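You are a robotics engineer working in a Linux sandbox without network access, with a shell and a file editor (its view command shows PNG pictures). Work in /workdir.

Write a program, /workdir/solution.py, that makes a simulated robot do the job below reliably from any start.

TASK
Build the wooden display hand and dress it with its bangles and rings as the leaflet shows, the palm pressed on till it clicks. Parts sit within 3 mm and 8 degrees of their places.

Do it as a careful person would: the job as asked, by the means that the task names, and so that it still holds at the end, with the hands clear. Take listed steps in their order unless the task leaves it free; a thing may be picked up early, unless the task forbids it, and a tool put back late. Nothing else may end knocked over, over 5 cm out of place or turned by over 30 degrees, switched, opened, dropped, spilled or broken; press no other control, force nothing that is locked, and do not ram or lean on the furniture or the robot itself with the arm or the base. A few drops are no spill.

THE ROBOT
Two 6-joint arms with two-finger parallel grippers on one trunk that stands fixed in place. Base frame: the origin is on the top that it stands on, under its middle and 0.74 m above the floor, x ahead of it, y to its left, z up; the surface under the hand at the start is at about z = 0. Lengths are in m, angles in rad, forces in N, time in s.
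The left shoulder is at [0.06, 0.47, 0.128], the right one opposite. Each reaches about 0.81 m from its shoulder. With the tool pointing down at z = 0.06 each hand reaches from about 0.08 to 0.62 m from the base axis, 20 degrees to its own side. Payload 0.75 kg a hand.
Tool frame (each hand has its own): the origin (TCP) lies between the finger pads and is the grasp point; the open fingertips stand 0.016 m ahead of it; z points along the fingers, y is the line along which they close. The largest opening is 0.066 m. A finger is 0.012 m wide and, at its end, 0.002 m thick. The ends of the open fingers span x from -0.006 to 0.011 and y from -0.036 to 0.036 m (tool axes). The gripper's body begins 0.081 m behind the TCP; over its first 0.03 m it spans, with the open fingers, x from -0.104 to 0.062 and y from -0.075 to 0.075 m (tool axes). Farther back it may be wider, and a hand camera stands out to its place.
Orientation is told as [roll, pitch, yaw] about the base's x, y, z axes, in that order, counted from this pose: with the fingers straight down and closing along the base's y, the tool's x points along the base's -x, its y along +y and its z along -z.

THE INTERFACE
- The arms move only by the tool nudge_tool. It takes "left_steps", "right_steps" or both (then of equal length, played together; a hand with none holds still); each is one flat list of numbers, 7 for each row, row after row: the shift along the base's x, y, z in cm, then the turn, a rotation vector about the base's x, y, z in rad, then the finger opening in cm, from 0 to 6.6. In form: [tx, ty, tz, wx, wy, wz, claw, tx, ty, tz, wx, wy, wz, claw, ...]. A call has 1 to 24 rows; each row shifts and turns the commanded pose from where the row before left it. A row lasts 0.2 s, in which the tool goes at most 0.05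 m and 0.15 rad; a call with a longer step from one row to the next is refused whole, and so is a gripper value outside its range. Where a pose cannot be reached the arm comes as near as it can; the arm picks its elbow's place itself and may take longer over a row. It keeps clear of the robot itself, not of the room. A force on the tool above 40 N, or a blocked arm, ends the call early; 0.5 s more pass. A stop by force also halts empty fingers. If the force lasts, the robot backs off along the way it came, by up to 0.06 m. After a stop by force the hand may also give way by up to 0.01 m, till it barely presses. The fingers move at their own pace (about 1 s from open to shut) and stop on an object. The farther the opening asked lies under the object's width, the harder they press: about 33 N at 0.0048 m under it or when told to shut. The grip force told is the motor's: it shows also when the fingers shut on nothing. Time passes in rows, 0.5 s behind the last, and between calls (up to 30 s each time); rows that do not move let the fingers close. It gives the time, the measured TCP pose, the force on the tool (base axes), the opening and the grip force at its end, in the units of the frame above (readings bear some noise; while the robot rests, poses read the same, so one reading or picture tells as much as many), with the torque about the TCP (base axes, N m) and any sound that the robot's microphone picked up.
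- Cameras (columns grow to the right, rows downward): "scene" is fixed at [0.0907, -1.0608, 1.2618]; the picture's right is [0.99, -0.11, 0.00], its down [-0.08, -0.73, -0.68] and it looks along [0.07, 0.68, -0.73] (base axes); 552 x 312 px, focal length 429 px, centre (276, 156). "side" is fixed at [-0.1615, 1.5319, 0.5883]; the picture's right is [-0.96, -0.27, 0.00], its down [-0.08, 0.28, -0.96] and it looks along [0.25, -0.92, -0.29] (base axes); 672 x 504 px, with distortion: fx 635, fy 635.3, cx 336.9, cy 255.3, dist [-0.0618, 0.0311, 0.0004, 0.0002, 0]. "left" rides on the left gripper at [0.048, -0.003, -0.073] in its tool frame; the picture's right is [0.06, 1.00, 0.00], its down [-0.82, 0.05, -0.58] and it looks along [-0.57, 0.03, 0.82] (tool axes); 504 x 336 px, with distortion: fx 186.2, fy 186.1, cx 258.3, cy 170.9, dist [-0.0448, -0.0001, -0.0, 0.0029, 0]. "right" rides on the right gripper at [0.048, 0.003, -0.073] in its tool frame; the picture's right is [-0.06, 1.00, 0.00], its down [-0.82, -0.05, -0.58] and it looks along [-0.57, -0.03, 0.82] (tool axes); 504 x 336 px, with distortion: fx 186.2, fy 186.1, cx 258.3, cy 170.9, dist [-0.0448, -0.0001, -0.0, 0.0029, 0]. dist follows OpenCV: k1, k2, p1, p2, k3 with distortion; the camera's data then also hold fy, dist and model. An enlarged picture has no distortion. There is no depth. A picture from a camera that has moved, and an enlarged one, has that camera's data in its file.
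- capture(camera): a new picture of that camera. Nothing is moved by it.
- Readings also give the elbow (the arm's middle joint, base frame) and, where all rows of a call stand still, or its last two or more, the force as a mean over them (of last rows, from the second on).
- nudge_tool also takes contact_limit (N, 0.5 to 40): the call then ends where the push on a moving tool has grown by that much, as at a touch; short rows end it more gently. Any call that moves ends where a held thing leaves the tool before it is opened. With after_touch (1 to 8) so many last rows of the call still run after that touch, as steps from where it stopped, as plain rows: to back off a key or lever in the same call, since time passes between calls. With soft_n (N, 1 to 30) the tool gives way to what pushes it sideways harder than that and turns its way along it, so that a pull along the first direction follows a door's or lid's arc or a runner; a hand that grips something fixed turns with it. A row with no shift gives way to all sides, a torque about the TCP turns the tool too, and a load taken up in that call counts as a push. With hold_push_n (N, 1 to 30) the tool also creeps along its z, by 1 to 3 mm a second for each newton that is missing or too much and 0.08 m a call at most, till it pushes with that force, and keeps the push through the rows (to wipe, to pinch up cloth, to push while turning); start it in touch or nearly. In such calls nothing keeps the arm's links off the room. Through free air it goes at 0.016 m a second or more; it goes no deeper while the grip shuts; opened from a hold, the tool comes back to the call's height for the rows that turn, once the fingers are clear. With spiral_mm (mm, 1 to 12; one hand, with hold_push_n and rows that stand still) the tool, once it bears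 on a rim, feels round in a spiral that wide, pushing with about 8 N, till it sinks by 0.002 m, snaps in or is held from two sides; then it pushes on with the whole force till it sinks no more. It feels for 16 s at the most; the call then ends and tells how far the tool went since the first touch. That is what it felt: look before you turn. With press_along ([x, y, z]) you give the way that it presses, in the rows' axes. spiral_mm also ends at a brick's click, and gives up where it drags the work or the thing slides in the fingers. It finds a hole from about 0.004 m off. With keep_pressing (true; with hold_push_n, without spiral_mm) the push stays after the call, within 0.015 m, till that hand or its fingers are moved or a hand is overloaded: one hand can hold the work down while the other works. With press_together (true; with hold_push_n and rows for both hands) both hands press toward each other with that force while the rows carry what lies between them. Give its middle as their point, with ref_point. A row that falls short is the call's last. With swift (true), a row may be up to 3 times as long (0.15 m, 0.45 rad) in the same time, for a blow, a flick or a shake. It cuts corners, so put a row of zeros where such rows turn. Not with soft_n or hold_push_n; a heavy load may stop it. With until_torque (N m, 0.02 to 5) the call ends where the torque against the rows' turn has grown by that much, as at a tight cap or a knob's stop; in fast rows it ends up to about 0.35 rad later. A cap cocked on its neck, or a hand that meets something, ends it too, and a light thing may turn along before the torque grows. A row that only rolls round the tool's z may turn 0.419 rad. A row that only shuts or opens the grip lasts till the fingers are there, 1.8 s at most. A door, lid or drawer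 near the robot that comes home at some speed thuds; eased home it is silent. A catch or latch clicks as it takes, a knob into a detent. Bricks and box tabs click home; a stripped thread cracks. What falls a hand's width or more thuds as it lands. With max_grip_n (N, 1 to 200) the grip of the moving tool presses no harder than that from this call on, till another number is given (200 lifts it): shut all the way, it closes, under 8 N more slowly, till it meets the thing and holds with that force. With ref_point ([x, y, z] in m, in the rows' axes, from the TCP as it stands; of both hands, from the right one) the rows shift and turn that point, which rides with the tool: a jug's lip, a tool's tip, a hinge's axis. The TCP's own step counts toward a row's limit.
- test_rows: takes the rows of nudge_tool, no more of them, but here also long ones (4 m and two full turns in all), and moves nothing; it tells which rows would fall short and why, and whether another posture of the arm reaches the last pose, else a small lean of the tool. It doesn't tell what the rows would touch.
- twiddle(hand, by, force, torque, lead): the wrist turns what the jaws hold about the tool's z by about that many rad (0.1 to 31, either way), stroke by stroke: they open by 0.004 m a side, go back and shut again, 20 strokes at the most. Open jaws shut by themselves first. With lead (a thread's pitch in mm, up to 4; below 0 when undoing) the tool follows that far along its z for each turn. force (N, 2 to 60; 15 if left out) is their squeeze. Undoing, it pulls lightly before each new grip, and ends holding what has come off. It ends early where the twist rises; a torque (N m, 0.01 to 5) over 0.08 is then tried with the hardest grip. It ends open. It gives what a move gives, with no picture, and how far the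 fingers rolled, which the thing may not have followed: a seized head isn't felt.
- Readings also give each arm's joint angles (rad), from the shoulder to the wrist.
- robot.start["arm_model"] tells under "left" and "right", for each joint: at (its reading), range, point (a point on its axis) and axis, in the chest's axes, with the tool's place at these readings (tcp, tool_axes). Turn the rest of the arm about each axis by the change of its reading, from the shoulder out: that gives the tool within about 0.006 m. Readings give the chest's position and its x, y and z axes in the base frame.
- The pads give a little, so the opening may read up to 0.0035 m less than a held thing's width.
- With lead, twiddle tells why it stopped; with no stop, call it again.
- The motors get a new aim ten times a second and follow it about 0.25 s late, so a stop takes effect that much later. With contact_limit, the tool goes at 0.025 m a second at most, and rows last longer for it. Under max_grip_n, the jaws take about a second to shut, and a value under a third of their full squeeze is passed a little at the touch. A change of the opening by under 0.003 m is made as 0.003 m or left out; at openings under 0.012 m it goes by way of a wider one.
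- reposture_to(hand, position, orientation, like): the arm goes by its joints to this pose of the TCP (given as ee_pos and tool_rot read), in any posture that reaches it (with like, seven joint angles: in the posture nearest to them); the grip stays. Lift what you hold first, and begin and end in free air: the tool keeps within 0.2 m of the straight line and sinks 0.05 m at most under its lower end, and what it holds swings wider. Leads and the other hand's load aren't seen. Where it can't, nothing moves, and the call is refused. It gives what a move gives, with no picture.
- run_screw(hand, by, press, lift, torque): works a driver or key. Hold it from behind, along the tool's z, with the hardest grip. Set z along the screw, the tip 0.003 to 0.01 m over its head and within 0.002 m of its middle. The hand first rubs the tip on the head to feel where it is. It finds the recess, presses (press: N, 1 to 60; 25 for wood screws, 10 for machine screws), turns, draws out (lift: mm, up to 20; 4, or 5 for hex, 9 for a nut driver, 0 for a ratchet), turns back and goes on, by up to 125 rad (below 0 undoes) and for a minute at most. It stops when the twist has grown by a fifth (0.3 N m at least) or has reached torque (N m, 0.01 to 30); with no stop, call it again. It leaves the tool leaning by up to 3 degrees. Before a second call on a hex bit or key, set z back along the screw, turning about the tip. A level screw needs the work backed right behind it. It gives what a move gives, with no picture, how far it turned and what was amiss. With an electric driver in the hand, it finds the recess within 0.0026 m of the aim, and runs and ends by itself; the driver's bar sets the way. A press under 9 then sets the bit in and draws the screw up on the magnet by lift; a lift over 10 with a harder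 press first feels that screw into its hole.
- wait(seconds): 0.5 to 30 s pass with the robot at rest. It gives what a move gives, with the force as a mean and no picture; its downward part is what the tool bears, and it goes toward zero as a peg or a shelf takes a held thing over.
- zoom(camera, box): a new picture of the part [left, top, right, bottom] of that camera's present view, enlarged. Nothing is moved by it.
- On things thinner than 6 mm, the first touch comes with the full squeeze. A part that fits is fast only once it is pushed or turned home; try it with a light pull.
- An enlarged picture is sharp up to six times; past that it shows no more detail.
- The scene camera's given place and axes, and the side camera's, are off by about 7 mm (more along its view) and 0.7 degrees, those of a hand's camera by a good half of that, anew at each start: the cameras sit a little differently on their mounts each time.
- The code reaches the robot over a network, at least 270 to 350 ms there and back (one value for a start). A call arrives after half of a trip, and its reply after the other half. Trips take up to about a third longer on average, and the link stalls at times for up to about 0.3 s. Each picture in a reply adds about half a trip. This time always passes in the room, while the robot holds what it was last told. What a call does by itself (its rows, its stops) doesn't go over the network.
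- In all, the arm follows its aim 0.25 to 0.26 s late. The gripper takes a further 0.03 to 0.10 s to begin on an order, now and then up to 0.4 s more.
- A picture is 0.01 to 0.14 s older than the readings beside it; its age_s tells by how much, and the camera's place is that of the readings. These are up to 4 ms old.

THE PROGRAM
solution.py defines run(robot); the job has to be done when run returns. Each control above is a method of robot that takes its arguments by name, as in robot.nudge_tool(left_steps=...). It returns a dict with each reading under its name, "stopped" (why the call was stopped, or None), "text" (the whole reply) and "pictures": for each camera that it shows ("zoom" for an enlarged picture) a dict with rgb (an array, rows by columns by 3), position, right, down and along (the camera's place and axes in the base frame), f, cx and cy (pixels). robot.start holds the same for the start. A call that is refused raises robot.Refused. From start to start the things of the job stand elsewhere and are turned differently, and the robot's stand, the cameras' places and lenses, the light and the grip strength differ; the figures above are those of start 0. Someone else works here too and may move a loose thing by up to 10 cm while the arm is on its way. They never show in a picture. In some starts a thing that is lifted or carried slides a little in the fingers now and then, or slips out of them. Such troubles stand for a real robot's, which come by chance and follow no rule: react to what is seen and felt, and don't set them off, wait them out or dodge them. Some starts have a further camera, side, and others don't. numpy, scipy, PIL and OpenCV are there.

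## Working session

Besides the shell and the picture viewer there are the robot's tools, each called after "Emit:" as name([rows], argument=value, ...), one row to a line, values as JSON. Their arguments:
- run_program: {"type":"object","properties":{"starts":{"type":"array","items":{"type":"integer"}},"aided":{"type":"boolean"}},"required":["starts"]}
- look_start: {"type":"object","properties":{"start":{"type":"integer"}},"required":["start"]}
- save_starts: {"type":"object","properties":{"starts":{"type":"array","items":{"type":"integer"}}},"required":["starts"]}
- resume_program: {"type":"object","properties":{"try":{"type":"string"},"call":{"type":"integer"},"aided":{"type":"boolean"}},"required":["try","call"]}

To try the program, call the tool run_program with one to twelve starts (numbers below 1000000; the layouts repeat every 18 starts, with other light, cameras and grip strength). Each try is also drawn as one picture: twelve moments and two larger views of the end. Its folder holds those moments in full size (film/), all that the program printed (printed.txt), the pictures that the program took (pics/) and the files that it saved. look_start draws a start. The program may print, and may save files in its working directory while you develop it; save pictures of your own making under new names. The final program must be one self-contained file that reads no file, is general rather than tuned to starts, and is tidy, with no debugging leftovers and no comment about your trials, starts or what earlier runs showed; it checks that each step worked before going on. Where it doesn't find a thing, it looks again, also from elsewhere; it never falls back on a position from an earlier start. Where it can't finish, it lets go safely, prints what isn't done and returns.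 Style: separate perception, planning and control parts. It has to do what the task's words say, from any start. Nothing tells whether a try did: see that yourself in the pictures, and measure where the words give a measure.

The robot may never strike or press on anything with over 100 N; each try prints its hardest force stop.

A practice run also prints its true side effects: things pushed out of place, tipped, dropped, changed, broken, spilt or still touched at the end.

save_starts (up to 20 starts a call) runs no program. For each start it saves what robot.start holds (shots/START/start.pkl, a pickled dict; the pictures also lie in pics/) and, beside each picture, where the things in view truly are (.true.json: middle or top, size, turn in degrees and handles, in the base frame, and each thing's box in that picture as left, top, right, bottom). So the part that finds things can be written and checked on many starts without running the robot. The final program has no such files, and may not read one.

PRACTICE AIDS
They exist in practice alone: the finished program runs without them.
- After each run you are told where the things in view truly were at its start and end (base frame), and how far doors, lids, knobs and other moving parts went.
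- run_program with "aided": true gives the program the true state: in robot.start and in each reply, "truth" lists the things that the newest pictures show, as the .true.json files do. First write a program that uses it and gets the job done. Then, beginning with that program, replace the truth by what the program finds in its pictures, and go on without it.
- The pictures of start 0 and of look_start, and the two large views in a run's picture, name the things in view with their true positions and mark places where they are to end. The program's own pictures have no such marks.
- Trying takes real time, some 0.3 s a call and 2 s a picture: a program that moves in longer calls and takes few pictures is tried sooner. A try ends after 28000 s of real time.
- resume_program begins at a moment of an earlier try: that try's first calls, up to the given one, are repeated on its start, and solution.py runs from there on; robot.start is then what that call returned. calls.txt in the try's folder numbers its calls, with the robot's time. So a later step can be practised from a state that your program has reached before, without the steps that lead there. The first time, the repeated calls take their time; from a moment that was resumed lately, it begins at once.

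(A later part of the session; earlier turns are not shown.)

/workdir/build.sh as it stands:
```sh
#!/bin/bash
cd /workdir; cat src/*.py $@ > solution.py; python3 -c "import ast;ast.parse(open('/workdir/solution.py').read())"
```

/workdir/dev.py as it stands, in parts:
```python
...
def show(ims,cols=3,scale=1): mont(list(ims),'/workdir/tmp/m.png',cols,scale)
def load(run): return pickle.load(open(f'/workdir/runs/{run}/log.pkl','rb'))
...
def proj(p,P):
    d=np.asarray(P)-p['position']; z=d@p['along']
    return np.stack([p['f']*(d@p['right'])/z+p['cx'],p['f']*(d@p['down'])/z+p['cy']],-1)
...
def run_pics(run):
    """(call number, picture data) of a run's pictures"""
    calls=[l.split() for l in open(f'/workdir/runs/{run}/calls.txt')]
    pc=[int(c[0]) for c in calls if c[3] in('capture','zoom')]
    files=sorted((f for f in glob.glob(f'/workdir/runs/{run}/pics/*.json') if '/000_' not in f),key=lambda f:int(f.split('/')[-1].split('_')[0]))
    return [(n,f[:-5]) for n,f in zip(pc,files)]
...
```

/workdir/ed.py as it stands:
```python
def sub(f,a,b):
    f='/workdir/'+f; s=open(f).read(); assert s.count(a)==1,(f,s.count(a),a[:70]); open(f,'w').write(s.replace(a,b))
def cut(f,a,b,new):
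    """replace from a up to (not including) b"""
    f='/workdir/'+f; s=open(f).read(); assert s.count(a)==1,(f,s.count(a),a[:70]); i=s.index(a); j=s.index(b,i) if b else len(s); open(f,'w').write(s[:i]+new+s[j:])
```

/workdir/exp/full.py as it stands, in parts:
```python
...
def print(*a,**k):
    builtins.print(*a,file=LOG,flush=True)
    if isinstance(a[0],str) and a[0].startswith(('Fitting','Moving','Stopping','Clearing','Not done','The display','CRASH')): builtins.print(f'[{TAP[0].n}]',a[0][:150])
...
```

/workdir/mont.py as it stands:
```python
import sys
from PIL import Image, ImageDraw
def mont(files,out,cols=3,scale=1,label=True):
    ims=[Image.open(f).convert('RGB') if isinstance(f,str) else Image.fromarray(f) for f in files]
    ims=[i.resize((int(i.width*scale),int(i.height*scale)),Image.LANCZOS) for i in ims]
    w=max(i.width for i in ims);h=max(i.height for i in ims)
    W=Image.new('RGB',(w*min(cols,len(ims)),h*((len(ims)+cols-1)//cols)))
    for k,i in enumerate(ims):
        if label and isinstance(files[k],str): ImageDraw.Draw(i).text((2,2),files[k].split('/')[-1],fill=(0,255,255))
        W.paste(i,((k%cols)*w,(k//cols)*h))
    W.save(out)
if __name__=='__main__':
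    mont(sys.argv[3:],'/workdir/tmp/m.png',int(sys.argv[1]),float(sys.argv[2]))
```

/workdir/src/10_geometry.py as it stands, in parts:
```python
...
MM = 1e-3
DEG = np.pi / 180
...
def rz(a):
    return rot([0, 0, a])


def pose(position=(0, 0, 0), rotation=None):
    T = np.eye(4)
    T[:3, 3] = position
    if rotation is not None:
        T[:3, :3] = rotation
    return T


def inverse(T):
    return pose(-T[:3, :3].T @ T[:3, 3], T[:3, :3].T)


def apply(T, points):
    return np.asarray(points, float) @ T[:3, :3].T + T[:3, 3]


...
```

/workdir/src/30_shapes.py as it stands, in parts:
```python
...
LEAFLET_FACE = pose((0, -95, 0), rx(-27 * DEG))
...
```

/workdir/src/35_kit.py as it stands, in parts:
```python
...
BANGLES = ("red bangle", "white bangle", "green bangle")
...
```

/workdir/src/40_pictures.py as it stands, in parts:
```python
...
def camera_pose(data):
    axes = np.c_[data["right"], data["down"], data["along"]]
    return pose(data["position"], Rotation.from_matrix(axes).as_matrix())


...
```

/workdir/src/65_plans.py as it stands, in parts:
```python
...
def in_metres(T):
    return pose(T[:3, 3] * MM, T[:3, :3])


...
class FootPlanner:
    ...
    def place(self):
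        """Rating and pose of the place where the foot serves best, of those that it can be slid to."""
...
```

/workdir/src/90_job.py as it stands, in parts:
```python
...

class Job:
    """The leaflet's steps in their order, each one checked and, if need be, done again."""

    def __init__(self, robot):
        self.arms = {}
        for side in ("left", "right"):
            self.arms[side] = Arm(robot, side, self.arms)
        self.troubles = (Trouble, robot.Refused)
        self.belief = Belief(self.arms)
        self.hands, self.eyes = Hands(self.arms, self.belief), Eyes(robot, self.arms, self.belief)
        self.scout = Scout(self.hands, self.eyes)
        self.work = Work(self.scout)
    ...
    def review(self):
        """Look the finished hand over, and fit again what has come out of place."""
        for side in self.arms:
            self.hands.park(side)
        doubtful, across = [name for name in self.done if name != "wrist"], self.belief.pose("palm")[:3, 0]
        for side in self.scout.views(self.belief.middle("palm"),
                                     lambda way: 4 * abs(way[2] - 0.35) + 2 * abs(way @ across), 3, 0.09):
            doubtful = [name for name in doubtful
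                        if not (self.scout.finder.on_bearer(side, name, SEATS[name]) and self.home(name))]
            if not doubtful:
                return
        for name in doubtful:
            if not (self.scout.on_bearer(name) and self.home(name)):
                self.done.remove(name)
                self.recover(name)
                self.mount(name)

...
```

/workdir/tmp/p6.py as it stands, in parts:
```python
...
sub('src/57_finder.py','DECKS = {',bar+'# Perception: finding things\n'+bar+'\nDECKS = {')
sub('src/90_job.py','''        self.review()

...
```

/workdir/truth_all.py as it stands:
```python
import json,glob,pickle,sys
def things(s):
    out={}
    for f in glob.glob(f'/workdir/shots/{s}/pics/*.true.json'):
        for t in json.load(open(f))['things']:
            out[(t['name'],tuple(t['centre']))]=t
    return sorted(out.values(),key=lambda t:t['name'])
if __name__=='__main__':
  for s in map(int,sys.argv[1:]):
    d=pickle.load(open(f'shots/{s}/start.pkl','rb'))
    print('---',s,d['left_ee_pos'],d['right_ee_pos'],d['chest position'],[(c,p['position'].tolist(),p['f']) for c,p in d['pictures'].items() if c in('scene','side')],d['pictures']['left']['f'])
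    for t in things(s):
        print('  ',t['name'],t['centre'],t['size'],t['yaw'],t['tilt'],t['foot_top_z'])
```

Emit:
run_program(starts=[144,146,147,149,150,151,153,155,156,157,159,160])

```text
start 144: the program ran to its end; ended at 948 s after 601 calls; force stops 0; side effects: none; picture: runs/031_start144/film.png
truly, at the start (base frame, m): display foot middle [0.314, 0.021, 0.06], turned 60.0 degrees; wooden wrist middle [0.111, 0.251, 0.038], turned -161.0 degrees; resin bangle middle [0.403, -0.148, 0.008], turned -28.0 degrees; resin bangle middle [0.165, -0.046, 0.008], turned 79.0 degrees; resin bangle middle [0.2, -0.257, 0.008], turned -170.0 degrees; wooden thumb middle [0.072, 0.034, 0.032], turned 154.0 degrees; medium wooden finger middle [0.255, 0.349, 0.049], turned -62.0 degrees; long wooden finger middle [0.295, 0.273, 0.056], turned -62.0 degrees; medium wooden finger middle [0.335, 0.197, 0.049], turned -62.0 degrees; short wooden finger middle [0.275, 0.311, 0.041], turned -62.0 degrees; band ring middle [0.243, 0.245, 0.023], turned -62.0 degrees; band ring middle [0.276, 0.184, 0.023], turned -62.0 degrees; band ring middle [0.21, 0.307, 0.023], turned -62.0 degrees; wooden palm middle [0.36, -0.349, 0.015], turned 178.0 degrees; necklace case middle [0.56, -0.44, 0.053], turned -87.0 degrees; necklace case middle [0.56, -0.44, 0.018], turned -94.0 degrees
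truly, at the end (base frame, m): display foot middle [0.316, 0.025, 0.06], turned 149.0 degrees; wooden wrist middle [0.317, 0.026, 0.058], turned -133.0 degrees; resin bangle middle [0.315, 0.025, 0.028], turned 56.0 degrees; resin bangle middle [0.317, 0.027, 0.043], turned 109.0 degrees; resin bangle middle [0.315, 0.026, 0.058], turned -50.0 degrees; wooden thumb middle [0.377, -0.015, 0.172], turned 14.0 degrees; medium wooden finger middle [0.345, 0.006, 0.211], turned -149.0 degrees; long wooden finger middle [0.325, 0.019, 0.221], turned -106.0 degrees; medium wooden finger middle [0.306, 0.031, 0.211], turned -137.0 degrees; short wooden finger middle [0.287, 0.044, 0.2], turned -36.0 degrees; band ring middle [0.345, 0.005, 0.189], turned -91.0 degrees; band ring middle [0.306, 0.031, 0.189], turned -1.0 degrees; band ring middle [0.307, 0.032, 0.198], turned -123.0 degrees; wooden palm middle [0.328, 0.017, 0.141], turned 146.0 degrees; leaflet middle [0.505, 0.338, 0.133], turned -90.0 degrees; peg board middle [0.266, 0.26, 0.012], turned -62.0 degrees
The display hand is built and dressed.

start 146: the program ran to its end; ended at 972 s after 597 calls; force stops 0; side effects: none; picture: runs/031_start146/film.png
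truly, at the start (base frame, m): display foot middle [0.25, -0.135, 0.06], turned 120.0 degrees; wooden wrist middle [0.421, 0.023, 0.038], turned -9.0 degrees; resin bangle middle [0.271, -0.339, 0.008], turned 88.0 degrees; resin bangle middle [0.152, -0.315, 0.008], turned 41.0 degrees; resin bangle middle [0.24, -0.496, 0.008], turned -83.0 degrees; wooden thumb middle [0.333, -0.008, 0.032], turned 85.0 degrees; medium wooden finger middle [0.241, 0.212, 0.049], turned -82.0 degrees; long wooden finger middle [0.253, 0.127, 0.056], turned -82.0 degrees; medium wooden finger middle [0.265, 0.041, 0.049], turned -82.0 degrees; short wooden finger middle [0.247, 0.169, 0.041], turned -82.0 degrees; band ring middle [0.195, 0.118, 0.023], turned -82.0 degrees; band ring middle [0.204, 0.049, 0.023], turned -82.0 degrees; band ring middle [0.185, 0.188, 0.023], turned -82.0 degrees; wooden palm middle [0.535, -0.2, 0.015], turned 92.0 degrees; peg board middle [0.22, 0.122, 0.012], turned -82.0 degrees; leaflet middle [0.616, 0.178, 0.133], turned -97.0 degrees
truly, at the end (base frame, m): display foot middle [0.274, -0.122, 0.06], turned 149.0 degrees; wooden wrist middle [0.275, -0.121, 0.058], turned -56.0 degrees; resin bangle middle [0.275, -0.12, 0.028], turned -4.0 degrees; resin bangle middle [0.276, -0.121, 0.043], turned 175.0 degrees; resin bangle middle [0.276, -0.121, 0.058], turned 22.0 degrees; wooden thumb middle [0.336, -0.162, 0.172], turned -26.0 degrees; medium wooden finger middle [0.303, -0.141, 0.211], turned 11.0 degrees; long wooden finger middle [0.284, -0.128, 0.221], turned -167.0 degrees; medium wooden finger middle [0.265, -0.115, 0.211], turned -122.0 degrees; short wooden finger middle [0.246, -0.103, 0.2], turned -180.0 degrees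; band ring middle [0.303, -0.142, 0.189], turned -50.0 degrees; band ring middle [0.264, -0.115, 0.189], turned 163.0 degrees; band ring middle [0.266, -0.115, 0.198], turned 162.0 degrees; wooden palm middle [0.286, -0.129, 0.141], turned 147.0 degrees; peg board middle [0.22, 0.122, 0.012], turned -82.0 degrees
The display hand is built and dressed.

start 147: the program ran to its end; ended at 1096 s after 680 calls; force stops 0; side effects: none; picture: runs/031_start147/film.png
truly, at the start (base frame, m): display foot middle [0.137, 0.081, 0.06], turned -85.0 degrees; wooden wrist middle [0.009, -0.197, 0.038], turned -32.0 degrees; resin bangle middle [0.122, -0.268, 0.008], turned 136.0 degrees; resin bangle middle [0.294, 0.079, 0.008], turned 52.0 degrees; resin bangle middle [0.248, -0.265, 0.008], turned -51.0 degrees; wooden thumb middle [0.0, 0.23, 0.032], turned 144.0 degrees; medium wooden finger middle [0.325, 0.372, 0.049], turned -119.0 degrees; long wooden finger middle [0.284, 0.297, 0.056], turned -119.0 degrees; medium wooden finger middle [0.243, 0.221, 0.049], turned -119.0 degrees; short wooden finger middle [0.305, 0.334, 0.041], turned -119.0 degrees; band ring middle [0.232, 0.325, 0.023], turned -119.0 degrees; band ring middle [0.199, 0.264, 0.023], turned -119.0 degrees; band ring middle [0.266, 0.386, 0.023], turned -119.0 degrees; wooden palm middle [0.14, -0.067, 0.015], turned 163.0 degrees; peg board middle [0.255, 0.313, 0.012], turned -119.0 degrees; leaflet middle [0.501, 0.254, 0.133], turned -99.0 degrees
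truly, at the end (base frame, m): display foot middle [0.153, 0.08, 0.06], turned -170.0 degrees; wooden wrist middle [0.153, 0.081, 0.058], turned -45.0 degrees; resin bangle middle [0.153, 0.079, 0.028], turned 39.0 degrees; resin bangle middle [0.152, 0.081, 0.043], turned 97.0 degrees; resin bangle middle [0.154, 0.08, 0.058], turned -120.0 degrees; wooden thumb middle [0.225, 0.091, 0.172], turned -74.0 degrees; medium wooden finger middle [0.187, 0.085, 0.211], turned -145.0 degrees; long wooden finger middle [0.164, 0.082, 0.221], turned -52.0 degrees; medium wooden finger middle [0.142, 0.078, 0.211], turned -58.0 degrees; short wooden finger middle [0.119, 0.074, 0.2], turned -135.0 degrees; band ring middle [0.187, 0.086, 0.189], turned -114.0 degrees; band ring middle [0.141, 0.077, 0.189], turned -91.0 degrees; band ring middle [0.142, 0.077, 0.198], turned -148.0 degrees; wooden palm middle [0.167, 0.082, 0.141], turned -171.0 degrees; peg board middle [0.255, 0.313, 0.012], turned -119.0 degrees; leaflet middle [0.501, 0.254, 0.133], turned -99.0 degrees
Fitting the red bangle: no hand can take the red bangle and seat it.
Fitting the red bangle: no hand can take the red bangle and seat it.
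Fitting the red bangle: no hand can take the red bangle and seat it.
Fitting the red bangle: no hand can take the red bangle and seat it.
Fitting the red bangle: no hand can take the red bangle and seat it.
Fitting the red bangle: no hand can take the red bangle and seat it.
Fitting the red bangle: no hand can take the red bangle and seat it.
Fitting the red bangle: no hand can take the red bangle and seat it.
Fitting the red bangle: no hand can take the red bangle and seat it.
Fitting the red bangle: no hand can take the red bangle and seat it.
Fitting the red bangle: no hand can take the red bangle and seat it.
The display hand is built and dressed.

start 149: the program ran to its end; ended at 863 s after 553 calls; force stops 0; side effects: none; picture: runs/031_start149/film.png
truly, at the start (base frame, m): display foot middle [0.185, -0.065, 0.06], turned 97.0 degrees; wooden wrist middle [0.234, -0.205, 0.038], turned -51.0 degrees; resin bangle middle [0.052, -0.318, 0.008], turned 128.0 degrees; resin bangle middle [0.245, -0.323, 0.008], turned -88.0 degrees; resin bangle middle [0.389, -0.204, 0.008], turned 6.0 degrees; wooden thumb middle [0.325, 0.06, 0.032], turned -42.0 degrees; medium wooden finger middle [0.171, 0.287, 0.049], turned -76.0 degrees; long wooden finger middle [0.192, 0.203, 0.056], turned -76.0 degrees; medium wooden finger middle [0.214, 0.12, 0.049], turned -76.0 degrees; short wooden finger middle [0.181, 0.245, 0.041], turned -76.0 degrees; band ring middle [0.135, 0.189, 0.023], turned -76.0 degrees; band ring middle [0.152, 0.121, 0.023], turned -76.0 degrees; band ring middle [0.117, 0.256, 0.023], turned -76.0 degrees; wooden palm middle [0.011, -0.127, 0.015], turned 22.0 degrees; leaflet middle [0.518, 0.241, 0.133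], turned -98.0 degrees; peg board middle [0.16, 0.195, 0.012], turned -76.0 degrees
truly, at the end (base frame, m): display foot middle [0.185, -0.065, 0.06], turned 97.0 degrees; wooden wrist middle [0.184, -0.066, 0.058], turned -46.0 degrees; resin bangle middle [0.184, -0.065, 0.028], turned -118.0 degrees; resin bangle middle [0.184, -0.066, 0.043], turned 16.0 degrees; resin bangle middle [0.184, -0.064, 0.058], turned 41.0 degrees; wooden thumb middle [0.194, -0.138, 0.172], turned -101.0 degrees; medium wooden finger middle [0.189, -0.1, 0.211], turned -22.0 degrees; long wooden finger middle [0.186, -0.076, 0.221], turned -115.0 degrees; medium wooden finger middle [0.183, -0.054, 0.211], turned -55.0 degrees; short wooden finger middle [0.18, -0.031, 0.2], turned -60.0 degrees; band ring middle [0.19, -0.099, 0.189], turned -79.0 degrees; band ring middle [0.183, -0.055, 0.189], turned -126.0 degrees; band ring middle [0.184, -0.054, 0.198], turned 23.0 degrees; wooden palm middle [0.187, -0.079, 0.141], turned 97.0 degrees; leaflet middle [0.518, 0.241, 0.133], turned -98.0 degrees; necklace case middle [0.56, -0.54, 0.053], turned -87.0 degrees
The display hand is built and dressed.

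start 150: the program ran to its end; ended at 931 s after 585 calls; force stops 0; side effects: none; picture: runs/031_start150/film.png
truly, at the start (base frame, m): display foot middle [0.185, -0.031, 0.06], turned -89.0 degrees; wooden wrist middle [-0.074, -0.072, 0.038], turned -87.0 degrees; resin bangle middle [0.153, -0.339, 0.008], turned -11.0 degrees; resin bangle middle [0.189, -0.24, 0.008], turned 5.0 degrees; resin bangle middle [0.346, -0.082, 0.008], turned -105.0 degrees; wooden thumb middle [0.316, 0.057, 0.032], turned -28.0 degrees; medium wooden finger middle [0.309, 0.357, 0.049], turned -101.0 degrees; long wooden finger middle [0.293, 0.273, 0.056], turned -101.0 degrees; medium wooden finger middle [0.277, 0.188, 0.049], turned -101.0 degrees; short wooden finger middle [0.301, 0.315, 0.041], turned -101.0 degrees; band ring middle [0.235, 0.284, 0.023], turned -101.0 degrees; band ring middle [0.222, 0.215, 0.023], turned -101.0 degrees; band ring middle [0.248, 0.353, 0.023], turned -101.0 degrees; wooden palm middle [0.342, -0.377, 0.015], turned 111.0 degrees; leaflet middle [0.514, 0.202, 0.133], turned -94.0 degrees; peg board middle [0.26, 0.279, 0.012], turned -101.0 degrees
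truly, at the end (base frame, m): display foot middle [0.198, 0.08, 0.06], turned -178.0 degrees; wooden wrist middle [0.198, 0.08, 0.058], turned -85.0 degrees; resin bangle middle [0.198, 0.08, 0.028], turned -143.0 degrees; resin bangle middle [0.196, 0.08, 0.043], turned 3.0 degrees; resin bangle middle [0.196, 0.08, 0.058], turned -129.0 degrees; wooden thumb middle [0.272, 0.081, 0.172], turned 95.0 degrees; medium wooden finger middle [0.233, 0.081, 0.211], turned -121.0 degrees; long wooden finger middle [0.21, 0.08, 0.221], turned -124.0 degrees; medium wooden finger middle [0.187, 0.08, 0.211], turned -20.0 degrees; short wooden finger middle [0.164, 0.08, 0.2], turned -40.0 degrees; band ring middle [0.233, 0.081, 0.189], turned -150.0 degrees; band ring middle [0.187, 0.08, 0.189], turned 2.0 degrees; band ring middle [0.187, 0.08, 0.198], turned -138.0 degrees; wooden palm middle [0.212, 0.08, 0.141], turned -179.0 degrees; peg board middle [0.26, 0.28, 0.012], turned -101.0 degrees; necklace case middle [0.56, -0.44, 0.053], turned -87.0 degrees
The display hand is built and dressed.

start 151: the program ran to its end; ended at 1013 s after 647 calls; force stops 0; side effects: none; picture: runs/031_start151/film.png
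truly, at the start (base frame, m): display foot middle [0.186, -0.062, 0.06], turned -91.0 degrees; wooden wrist middle [0.347, -0.024, 0.038], turned -33.0 degrees; resin bangle middle [0.148, -0.28, 0.008], turned 126.0 degrees; resin bangle middle [0.416, -0.142, 0.008], turned 171.0 degrees; resin bangle middle [0.348, -0.426, 0.008], turned -22.0 degrees; wooden thumb middle [0.208, 0.092, 0.032], turned 118.0 degrees; medium wooden finger middle [0.443, 0.218, 0.049], turned -120.0 degrees; long wooden finger middle [0.4, 0.144, 0.056], turned -120.0 degrees; medium wooden finger middle [0.357, 0.07, 0.049], turned -120.0 degrees; short wooden finger middle [0.422, 0.181, 0.041], turned -120.0 degrees; band ring middle [0.349, 0.174, 0.023], turned -120.0 degrees; band ring middle [0.314, 0.113, 0.023], turned -120.0 degrees; band ring middle [0.384, 0.234, 0.023], turned -120.0 degrees; wooden palm middle [0.423, -0.277, 0.015], turned -179.0 degrees; peg board middle [0.371, 0.161, 0.012], turned -120.0 degrees; leaflet middle [0.602, 0.061, 0.133], turned -90.0 degrees
truly, at the end (base frame, m): display foot middle [0.161, 0.004, 0.06], turned -155.0 degrees; wooden wrist middle [0.161, 0.005, 0.058], turned -49.0 degrees; resin bangle middle [0.161, 0.005, 0.028], turned 49.0 degrees; resin bangle middle [0.161, 0.004, 0.043], turned 139.0 degrees; resin bangle middle [0.16, 0.006, 0.058], turned -25.0 degrees; wooden thumb middle [0.228, 0.033, 0.172], turned -89.0 degrees; medium wooden finger middle [0.193, 0.018, 0.211], turned -110.0 degrees; long wooden finger middle [0.172, 0.009, 0.221], turned -118.0 degrees; medium wooden finger middle [0.15, 0.0, 0.211], turned -161.0 degrees; short wooden finger middle [0.129, -0.009, 0.2], turned -56.0 degrees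; band ring middle [0.192, 0.018, 0.189], turned -165.0 degrees; band ring middle [0.151, 0.0, 0.189], turned 149.0 degrees; band ring middle [0.151, 0.001, 0.198], turned 80.0 degrees; wooden palm middle [0.174, 0.01, 0.141], turned -157.0 degrees; peg board middle [0.371, 0.16, 0.012], turned -121.0 degrees
The display hand is built and dressed.

start 153: the program ran to its end; ended at 1064 s after 635 calls; force stops 0; side effects: none; picture: runs/031_start153/film.png
truly, at the start (base frame, m): display foot middle [0.442, -0.006, 0.06], turned 18.0 degrees; wooden wrist middle [0.123, -0.28, 0.038], turned -91.0 degrees; resin bangle middle [0.248, -0.396, 0.008], turned 40.0 degrees; resin bangle middle [0.282, -0.238, 0.008], turned 174.0 degrees; resin bangle middle [0.476, -0.311, 0.008], turned 141.0 degrees; wooden thumb middle [0.384, 0.131, 0.032], turned 44.0 degrees; medium wooden finger middle [0.284, 0.339, 0.049], turned -92.0 degrees; long wooden finger middle [0.281, 0.253, 0.056], turned -92.0 degrees; medium wooden finger middle [0.278, 0.167, 0.049], turned -92.0 degrees; short wooden finger middle [0.282, 0.296, 0.041], turned -92.0 degrees; band ring middle [0.222, 0.255, 0.023], turned -92.0 degrees; band ring middle [0.219, 0.185, 0.023], turned -92.0 degrees; band ring middle [0.224, 0.325, 0.023], turned -92.0 degrees; wooden palm middle [0.256, -0.032, 0.015], turned 45.0 degrees; peg board middle [0.247, 0.254, 0.012], turned -92.0 degrees; leaflet middle [0.537, 0.369, 0.133], turned -89.0 degrees
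truly, at the end (base frame, m): display foot middle [0.438, -0.001, 0.06], turned 92.0 degrees; wooden wrist middle [0.438, 0.0, 0.058], turned 136.0 degrees; resin bangle middle [0.438, -0.001, 0.028], turned 161.0 degrees; resin bangle middle [0.438, -0.001, 0.043], turned 146.0 degrees; resin bangle middle [0.439, -0.001, 0.058], turned -159.0 degrees; wooden thumb middle [0.435, -0.074, 0.172], turned -9.0 degrees; medium wooden finger middle [0.437, -0.035, 0.211], turned 9.0 degrees; long wooden finger middle [0.437, -0.012, 0.221], turned 160.0 degrees; medium wooden finger middle [0.438, 0.011, 0.211], turned 158.0 degrees; short wooden finger middle [0.438, 0.034, 0.2], turned -84.0 degrees; band ring middle [0.437, -0.035, 0.189], turned -92.0 degrees; band ring middle [0.438, 0.012, 0.189], turned -24.0 degrees; band ring middle [0.438, 0.012, 0.198], turned 135.0 degrees; wooden palm middle [0.437, -0.015, 0.141], turned 89.0 degrees; leaflet middle [0.537, 0.369, 0.133], turned -89.0 degrees; peg board middle [0.246, 0.254, 0.012], turned -91.0 degrees
Fitting the red bangle: the red bangle is not where it was.
The display hand is built and dressed.

start 155: the program ran to its end; ended at 1074 s after 666 calls; force stops 0; side effects: none; picture: runs/031_start155/film.png
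truly, at the start (base frame, m): display foot middle [0.404, -0.096, 0.06], turned -102.0 degrees; wooden wrist middle [0.136, -0.321, 0.038], turned -14.0 degrees; resin bangle middle [0.218, -0.495, 0.008], turned -50.0 degrees; resin bangle middle [0.376, -0.364, 0.008], turned 121.0 degrees; resin bangle middle [0.342, -0.506, 0.008], turned 85.0 degrees; wooden thumb middle [0.207, -0.041, 0.032], turned 71.0 degrees; medium wooden finger middle [0.213, 0.24, 0.049], turned -61.0 degrees; long wooden finger middle [0.255, 0.165, 0.056], turned -61.0 degrees; medium wooden finger middle [0.297, 0.09, 0.049], turned -61.0 degrees; short wooden finger middle [0.234, 0.202, 0.041], turned -61.0 degrees; band ring middle [0.204, 0.136, 0.023], turned -61.0 degrees; band ring middle [0.238, 0.075, 0.023], turned -61.0 degrees; band ring middle [0.169, 0.197, 0.023], turned -61.0 degrees; wooden palm middle [0.211, -0.191, 0.015], turned 40.0 degrees; peg board middle [0.226, 0.149, 0.012], turned -61.0 degrees; leaflet middle [0.594, 0.243, 0.133], turned -107.0 degrees
truly, at the end (base frame, m): display foot middle [0.351, -0.075, 0.06], turned 156.0 degrees; wooden wrist middle [0.352, -0.075, 0.058], turned -133.0 degrees; resin bangle middle [0.352, -0.073, 0.028], turned -150.0 degrees; resin bangle middle [0.352, -0.075, 0.043], turned 50.0 degrees; resin bangle middle [0.353, -0.075, 0.058], turned 20.0 degrees; wooden thumb middle [0.417, -0.108, 0.172], turned 56.0 degrees; medium wooden finger middle [0.382, -0.091, 0.211], turned -171.0 degrees; long wooden finger middle [0.362, -0.081, 0.221], turned -165.0 degrees; medium wooden finger middle [0.341, -0.071, 0.211], turned -147.0 degrees; short wooden finger middle [0.32, -0.06, 0.2], turned 77.0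 degrees; band ring middle [0.341, -0.071, 0.19], turned -113.0 degrees; band ring middle [0.341, -0.07, 0.199], turned -117.0 degrees; wooden palm middle [0.364, -0.082, 0.141], turned 154.0 degrees; peg board middle [0.226, 0.15, 0.012], turned -61.0 degrees; leaflet middle [0.594, 0.243, 0.133], turned -107.0 degrees; necklace case middle [0.66, -0.54, 0.053], turned -87.0 degrees
The display hand is built and dressed.

start 156: the program ran to its end; ended at 1005 s after 621 calls; force stops 0; side effects: none; picture: runs/031_start156/film.png
truly, at the start (base frame, m): display foot middle [0.386, 0.025, 0.06], turned 146.0 degrees; wooden wrist middle [0.313, -0.143, 0.038], turned -3.0 degrees; resin bangle middle [0.279, -0.337, 0.008], turned -93.0 degrees; resin bangle middle [0.042, -0.278, 0.008], turned -100.0 degrees; resin bangle middle [0.463, -0.163, 0.008], turned -96.0 degrees; wooden thumb middle [0.205, 0.249, 0.032], turned 60.0 degrees; medium wooden finger middle [0.339, 0.372, 0.049], turned -74.0 degrees; long wooden finger middle [0.364, 0.29, 0.056], turned -74.0 degrees; medium wooden finger middle [0.388, 0.207, 0.049], turned -74.0 degrees; short wooden finger middle [0.352, 0.331, 0.041], turned -74.0 degrees; band ring middle [0.307, 0.273, 0.023], turned -74.0 degrees; band ring middle [0.327, 0.206, 0.023], turned -74.0 degrees; band ring middle [0.287, 0.34, 0.023], turned -74.0 degrees; wooden palm middle [0.14, -0.104, 0.015], turned -150.0 degrees; peg board middle [0.332, 0.28, 0.012], turned -74.0 degrees; leaflet middle [0.564, 0.403, 0.133], turned -100.0 degrees
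truly, at the end (base frame, m): display foot middle [0.386, 0.025, 0.06], turned 146.0 degrees; wooden wrist middle [0.387, 0.025, 0.058], turned 42.0 degrees; resin bangle middle [0.387, 0.025, 0.028], turned -168.0 degrees; resin bangle middle [0.386, 0.025, 0.043], turned 119.0 degrees; resin bangle middle [0.386, 0.026, 0.058], turned -25.0 degrees; wooden thumb middle [0.445, -0.018, 0.172], turned -25.0 degrees; medium wooden finger middle [0.414, 0.005, 0.211], turned -150.0 degrees; long wooden finger middle [0.395, 0.019, 0.221], turned -56.0 degrees; medium wooden finger middle [0.377, 0.032, 0.211], turned -55.0 degrees; short wooden finger middle [0.359, 0.046, 0.2], turned -159.0 degrees; band ring middle [0.414, 0.004, 0.189], turned 169.0 degrees; band ring middle [0.377, 0.033, 0.189], turned -20.0 degrees; band ring middle [0.377, 0.031, 0.198], turned 160.0 degrees; wooden palm middle [0.397, 0.017, 0.141], turned 144.0 degrees; peg board middle [0.331, 0.282, 0.012], turned -74.0 degrees; leaflet middle [0.564, 0.403, 0.133], turned -100.0 degrees
Fitting the gold ring: the gold ring is not where it was.
The display hand is built and dressed.

start 157: the program ran to its end; ended at 1032 s after 667 calls; force stops 0; side effects: none; picture: runs/031_start157/film.png
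truly, at the start (base frame, m): display foot middle [0.219, -0.151, 0.06], turned 1.0 degrees; wooden wrist middle [0.404, -0.333, 0.038], turned 21.0 degrees; resin bangle middle [0.286, -0.348, 0.008], turned 167.0 degrees; resin bangle middle [0.426, -0.04, 0.008], turned 63.0 degrees; resin bangle middle [0.413, -0.438, 0.008], turned 59.0 degrees; wooden thumb middle [0.256, 0.3, 0.009], turned 168.0 degrees; medium wooden finger middle [0.24, 0.243, 0.049], turned -102.0 degrees; long wooden finger middle [0.222, 0.159, 0.056], turned -102.0 degrees; medium wooden finger middle [0.205, 0.074, 0.049], turned -102.0 degrees; short wooden finger middle [0.231, 0.201, 0.041], turned -102.0 degrees; band ring middle [0.165, 0.17, 0.023], turned -102.0 degrees; band ring middle [0.151, 0.102, 0.023], turned -102.0 degrees; band ring middle [0.179, 0.239, 0.023], turned -102.0 degrees; wooden palm middle [0.437, -0.21, 0.015], turned -169.0 degrees; peg board middle [0.19, 0.165, 0.012], turned -102.0 degrees; leaflet middle [0.566, 0.247, 0.133], turned -80.0 degrees
truly, at the end (base frame, m): display foot middle [0.278, -0.044, 0.06], turned 166.0 degrees; wooden wrist middle [0.278, -0.043, 0.058], turned 69.0 degrees; resin bangle middle [0.278, -0.043, 0.028], turned -179.0 degrees; resin bangle middle [0.278, -0.042, 0.043], turned 81.0 degrees; resin bangle middle [0.278, -0.044, 0.058], turned 108.0 degrees; wooden thumb middle [0.348, -0.065, 0.172], turned 62.0 degrees; medium wooden finger middle [0.311, -0.054, 0.211], turned -154.0 degrees; long wooden finger middle [0.289, -0.047, 0.221], turned -177.0 degrees; medium wooden finger middle [0.267, -0.041, 0.211], turned -102.0 degrees; short wooden finger middle [0.245, -0.034, 0.2], turned -128.0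 degrees; band ring middle [0.31, -0.055, 0.189], turned -62.0 degrees; band ring middle [0.267, -0.041, 0.19], turned 178.0 degrees; band ring middle [0.267, -0.041, 0.199], turned 39.0 degrees; wooden palm middle [0.291, -0.048, 0.141], turned 163.0 degrees; peg board middle [0.192, 0.161, 0.012], turned -102.0 degrees; leaflet middle [0.566, 0.247, 0.133], turned -80.0 degrees
The display hand is built and dressed.

start 159: the program ran to its end; ended at 1040 s after 652 calls; force stops 0; side effects: none; picture: runs/031_start159/film.png
truly, at the start (base frame, m): display foot middle [0.156, 0.036, 0.06], turned 7.0 degrees; wooden wrist middle [0.285, 0.17, 0.038], turned -175.0 degrees; resin bangle middle [0.174, -0.244, 0.008], turned 64.0 degrees; resin bangle middle [0.359, 0.009, 0.008], turned -169.0 degrees; resin bangle middle [0.433, -0.194, 0.008], turned -103.0 degrees; wooden thumb middle [0.311, 0.406, 0.032], turned 49.0 degrees; medium wooden finger middle [0.198, 0.351, 0.049], turned -87.0 degrees; long wooden finger middle [0.203, 0.265, 0.056], turned -87.0 degrees; medium wooden finger middle [0.207, 0.18, 0.049], turned -87.0 degrees; short wooden finger middle [0.2, 0.308, 0.041], turned -87.0 degrees; band ring middle [0.144, 0.262, 0.023], turned -87.0 degrees; band ring middle [0.147, 0.192, 0.023], turned -87.0 degrees; wooden palm middle [0.298, -0.152, 0.015], turned 92.0 degrees; necklace case middle [0.56, -0.44, 0.053], turned -87.0 degrees; necklace case middle [0.56, -0.44, 0.018], turned -94.0 degrees; leaflet middle [0.508, 0.328, 0.133], turned -97.0 degrees
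truly, at the end (base frame, m): display foot middle [0.182, 0.042, 0.06], turned 171.0 degrees; wooden wrist middle [0.182, 0.044, 0.058], turned 157.0 degrees; resin bangle middle [0.182, 0.042, 0.028], turned -23.0 degrees; resin bangle middle [0.182, 0.044, 0.043], turned -135.0 degrees; resin bangle middle [0.182, 0.042, 0.058], turned -127.0 degrees; wooden thumb middle [0.253, 0.028, 0.172], turned 71.0 degrees; medium wooden finger middle [0.215, 0.036, 0.211], turned -28.0 degrees; long wooden finger middle [0.193, 0.04, 0.221], turned -40.0 degrees; medium wooden finger middle [0.17, 0.044, 0.211], turned -11.0 degrees; short wooden finger middle [0.148, 0.049, 0.2], turned -134.0 degrees; band ring middle [0.215, 0.036, 0.189], turned -69.0 degrees; band ring middle [0.17, 0.044, 0.189], turned -72.0 degrees; band ring middle [0.169, 0.045, 0.198], turned -161.0 degrees; wooden palm middle [0.195, 0.04, 0.141], turned 169.0 degrees; leaflet middle [0.508, 0.328, 0.133], turned -97.0 degrees; peg board middle [0.168, 0.267, 0.012], turned -86.0 degrees
Fitting the red bangle: the red bangle is not where it was.
The display hand is built and dressed.

start 160: the program ran to its end; ended at 1015 s after 629 calls; force stops 0; side effects: none; picture: runs/031_start160/film.png
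truly, at the start (base frame, m): display foot middle [0.396, -0.05, 0.06], turned 14.0 degrees; wooden wrist middle [0.229, -0.391, 0.038], turned 34.0 degrees; resin bangle middle [0.127, -0.149, 0.008], turned 13.0 degrees; resin bangle middle [0.26, -0.282, 0.008], turned -103.0 degrees; resin bangle middle [0.373, -0.362, 0.008], turned -13.0 degrees; wooden thumb middle [0.254, 0.032, 0.032], turned -155.0 degrees; medium wooden finger middle [0.196, 0.315, 0.049], turned -65.0 degrees; long wooden finger middle [0.233, 0.238, 0.056], turned -65.0 degrees; medium wooden finger middle [0.27, 0.16, 0.049], turned -65.0 degrees; short wooden finger middle [0.215, 0.276, 0.041], turned -65.0 degrees; band ring middle [0.18, 0.212, 0.023], turned -65.0 degrees; band ring middle [0.21, 0.149, 0.023], turned -65.0 degrees; band ring middle [0.15, 0.276, 0.023], turned -65.0 degrees; wooden palm middle [0.42, -0.204, 0.015], turned 170.0 degrees; peg board middle [0.203, 0.223, 0.012], turned -65.0 degrees; leaflet middle [0.602, 0.322, 0.133], turned -95.0 degrees
truly, at the end (base frame, m): display foot middle [0.328, -0.05, 0.06], turned 142.0 degrees; wooden wrist middle [0.329, -0.049, 0.058], turned -19.0 degrees; resin bangle middle [0.329, -0.049, 0.028], turned 19.0 degrees; resin bangle middle [0.33, -0.049, 0.043], turned 144.0 degrees; resin bangle middle [0.328, -0.049, 0.058], turned 130.0 degrees; wooden thumb middle [0.383, -0.098, 0.172], turned -166.0 degrees; medium wooden finger middle [0.354, -0.072, 0.211], turned -162.0 degrees; long wooden finger middle [0.337, -0.057, 0.221], turned -175.0 degrees; medium wooden finger middle [0.319, -0.043, 0.211], turned -28.0 degrees; short wooden finger middle [0.301, -0.027, 0.2], turned -25.0 degrees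; band ring middle [0.353, -0.072, 0.19], turned -41.0 degrees; band ring middle [0.319, -0.043, 0.189], turned -164.0 degrees; band ring middle [0.32, -0.043, 0.198], turned -117.0 degrees; wooden palm middle [0.339, -0.059, 0.141], turned 139.0 degrees; peg board middle [0.203, 0.224, 0.012], turned -65.0 degrees; leaflet middle [0.602, 0.322, 0.133], turned -95.0 degrees
The display hand is built and dressed.
```

```bash
cd /workdir && cp solution.py bak/solution031.py && cat > ends.py <<'E'
"""end views of runs: review pictures"""
import sys,glob,cv2,numpy as np
from mont import mont
ims=[]
for d in sorted(glob.glob(f'runs/{sys.argv[1]}_*')):
    fs=sorted((f for f in glob.glob(d+'/pics/*.png')),key=lambda f:int(f.split('/')[-1].split('_')[0]))
    calls=[l.split()[3] for l in open(d+'/calls.txt')]
    pc=[i for i,c in enumerate(calls) if c in('capture','zoom')]
    k=max([j for j in range(len(pc)-11) if pc[j+11]-pc[j]==11],default=len(pc)-12); off=len(fs)-len(pc)
    a=[cv2.imread(fs[off+k+j])[...,::-1] for j in (0,6)]
    im=np.hstack([cv2.resize(x[:,84:420],(190,190),interpolation=cv2.INTER_AREA) for x in a]).copy(); cv2.putText(im,d.split('start')[1],(2,12),0,0.45,(255,255,0)); ims.append(im)
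mont(ims,'tmp/m.png',3,1)
E
python3 ends.py 031
```

```text
(no output)
```

View /workdir/tmp/m.png

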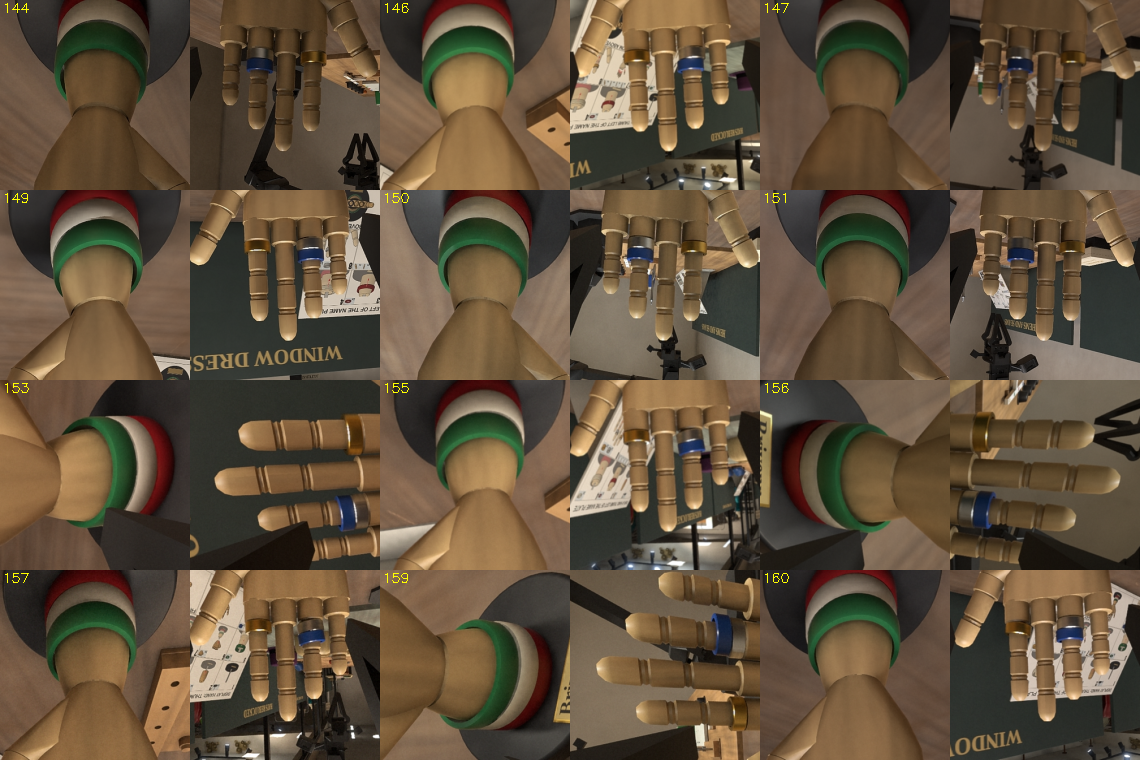

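```bash
cd /workdir && python3 - <<'E'
import glob
d='runs/031_start147'
L=[l.split() for l in open(d+'/calls.txt')]
print(' '.join(L[0])[:200])
s=''.join({'capture':'C','zoom':'z'}.get(l[3],'.') for l in L)
for i in range(0,330,110): print(i,s[i:i+110], sum(c!='.' for c in s[:i]))
fs=sorted(glob.glob(d+'/pics/*.png')); print(len(fs),fs[:8],sum(c!='.' for c in s))
E
```

```text
1 1.4 s nudge_tool
0 ....CzzzzCzzzzz.Czzzz.Cz.C.zCzz.Cz.Cz.z.z..Cz.z................................z.Cz.z.......z...zz.zz......... 0
110 zz.zz.zz.zz.zz..z.Cz.z..........z..zz.zz......zz.zz....z..Cz.z.......z..zz.zz........zz.zz..z.Cz.z.........z.. 41
220 .zz.zz.........zz.zz..z.Cz.z......z...zz.zz..zz.zz.zz.zz..z..z..........z.Cz.z..........z...zz.zz.........zz.z 82
265 ['runs/031_start147/pics/000_left.png', 'runs/031_start147/pics/000_right.png', 'runs/031_start147/pics/000_scene.png', 'runs/031_start147/pics/000_side.png', 'runs/031_start147/pics/006_left.png', 'runs/031_start147/pics/007_zoom.png', 'runs/031_start147/pics/008_zoom.png', 'runs/031_start147/pics/009_zoom.png'] 261
```

```bash
cd /workdir && python3 - <<'E'
import glob
d='runs/031_start147'
L=[l.split() for l in open(d+'/calls.txt')]
s=''.join({'capture':'C','zoom':'z'}.get(l[3],'.') for l in L)
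for i in range(330,700,110): print(i,s[i:i+110], sum(c!='.' for c in s[:i]))
fs=sorted(glob.glob(d+'/pics/*.png'),key=lambda f:int(f.split('/')[-1].split('_')[0]))
from mont import mont
import cv2
mont([cv2.imread(f)[...,::-1] for f in fs[-16:]],'tmp/m.png',4,0.55)
E
```

```text
330 z.zz.....zz.zz.zz..z.Cz.z.........z...zz.zz........zz.zz..z.Cz.z........z....zz.zz......zz.zz..z.Cz.z.......z. 121
440 .zz.zz...zz.zz..z.Cz.z.........z..zz.zz....zz.zz.zz.zz..z..Cz.z........z..zz.zz...zz.zz.zz..z.Cz.z...........z 161
550 ..zz.zz....zz.zz.zz.zz...z.Cz.z.............z..zz.zz.....zz.zz.zz..z...zzzzzzzzzzzz..z..z.z..z..z..z..z..z..z. 206
660 .z..z..z..z..z..z... 255
```

View /workdir/tmp/m.png

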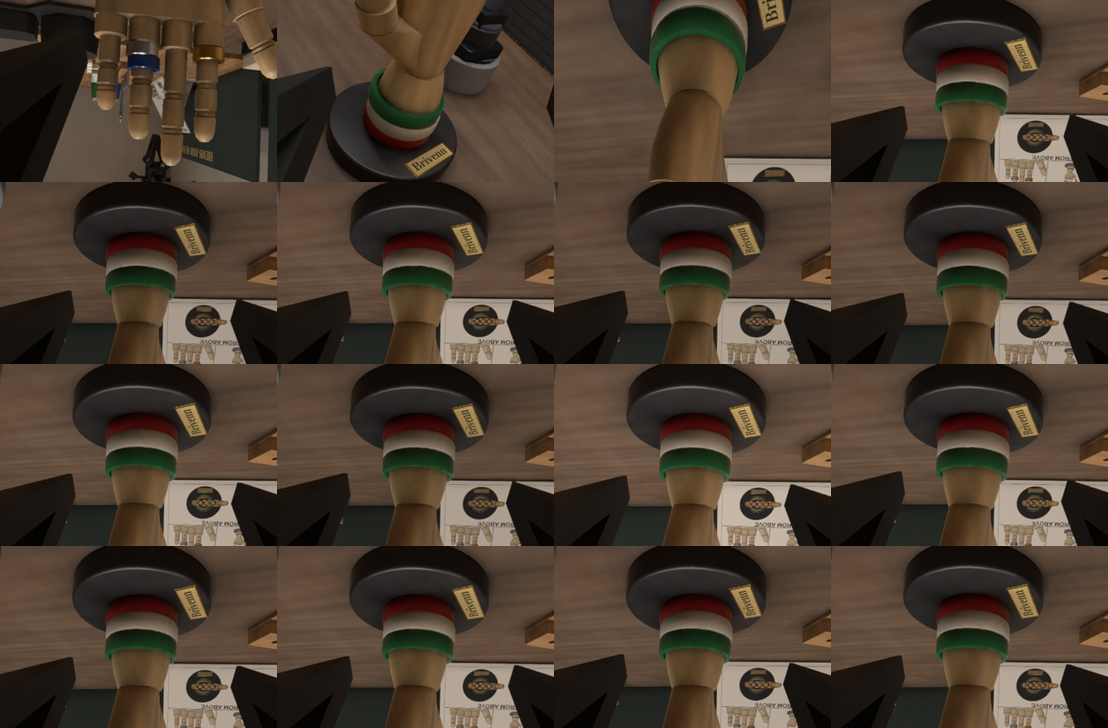

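```bash
cd /workdir && python3 - <<'E'
from ed import *
sub('src/90_job.py','''        """Look the finished hand over, and fit again what has come out of place."""
''','''        """Look the finished hand over, and fit again what has come out of place. Covered parts cannot have."""
''')
sub('src/90_job.py','[name for name in self.done if name != "wrist"]','[name for name in self.done if name not in COVERED]')
sub('src/90_job.py','''=====


class Job:''','''=====

COVERED = ("wrist", *BANGLES, "silver ring")


class Job:''')
E
cat > t25.py <<'E'
from dev import *
import glob,json
from truth_all import things
ims=[]
for s in range(18):
    t=[t for t in things(s) if t['name']=='leaflet']
    best=None
    if not t: continue
    T=pose((*t[0]['centre'][:2],0),rz(t[0]['yaw']*DEG))@in_metres(LEAFLET_FACE)
    C=apply(T,np.array([(-210,0,297),(210,0,297),(210,0,0),(-210,0,0)])*MM)
    for d in glob.glob('runs/0[23]*_start*'):
        if int(d.split('start')[1])%18!=s: continue
        for f in glob.glob(d+'/pics/*.json'):
            if 'true' in f: continue
            c=json.load(open(f))
            if 'position' not in c: continue
            P=apply(inverse(camera_pose(c)),C)
            if P[:,2].min()<0.05: continue
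            px=P[:,:2]/P[:,2:]*c['f']+(c['cx'],c['cy'])
            if px.min()<-15 or px[:,0].max()>2*c['cx']+15 or px[:,1].max()>(2*c['cy'] if 'side' in f else 1.25*c['cy']): continue
            a=cv2.contourArea(px.astype(np.float32),True)
            if best is None or a>best[0]: best=(a,f,px)
    if best:
        im=cv2.imread(best[1][:-4]+'png')[...,::-1]
        H=cv2.getPerspectiveTransform(best[2].astype(np.float32),np.float32([(15,12),(225,12),(225,160),(15,160)]))
        im=cv2.warpPerspective(np.ascontiguousarray(im),H,(240,172),flags=cv2.INTER_CUBIC); cv2.putText(im,str(s),(2,12),0,.45,(255,255,0)); ims.append(im)
show(ims,6,1)
E
python3 t25.py
```

```text
(no output)
```

View /workdir/tmp/m.png

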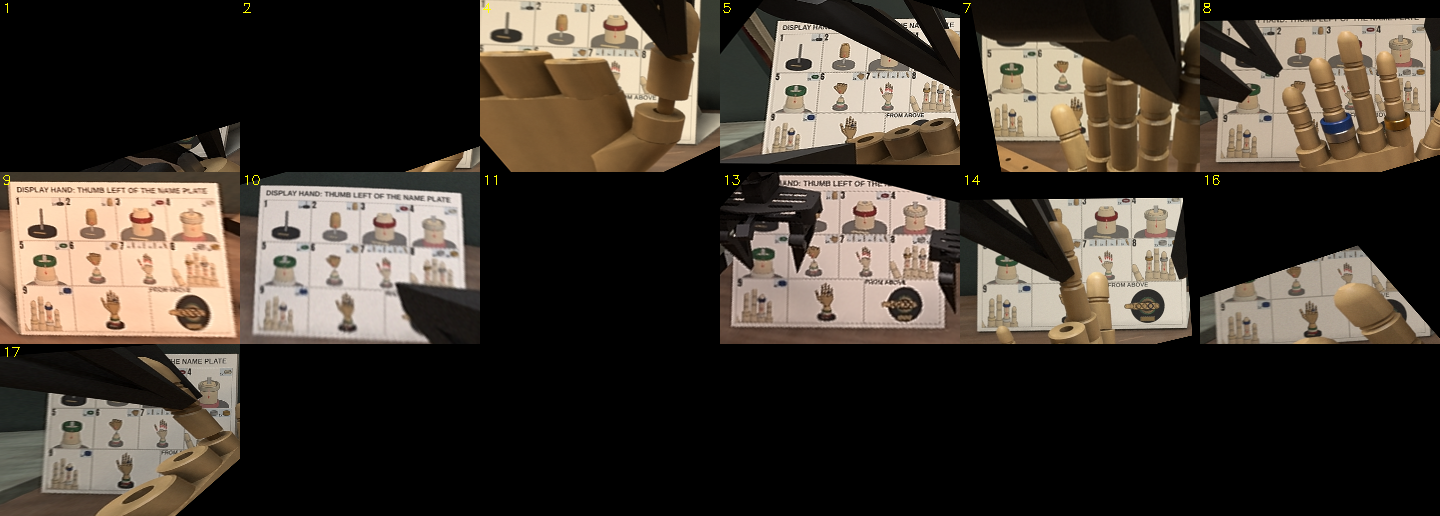

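```bash
cd /workdir && ./build.sh exp/rig.py exp/full.py
```

```text
(no output)
```

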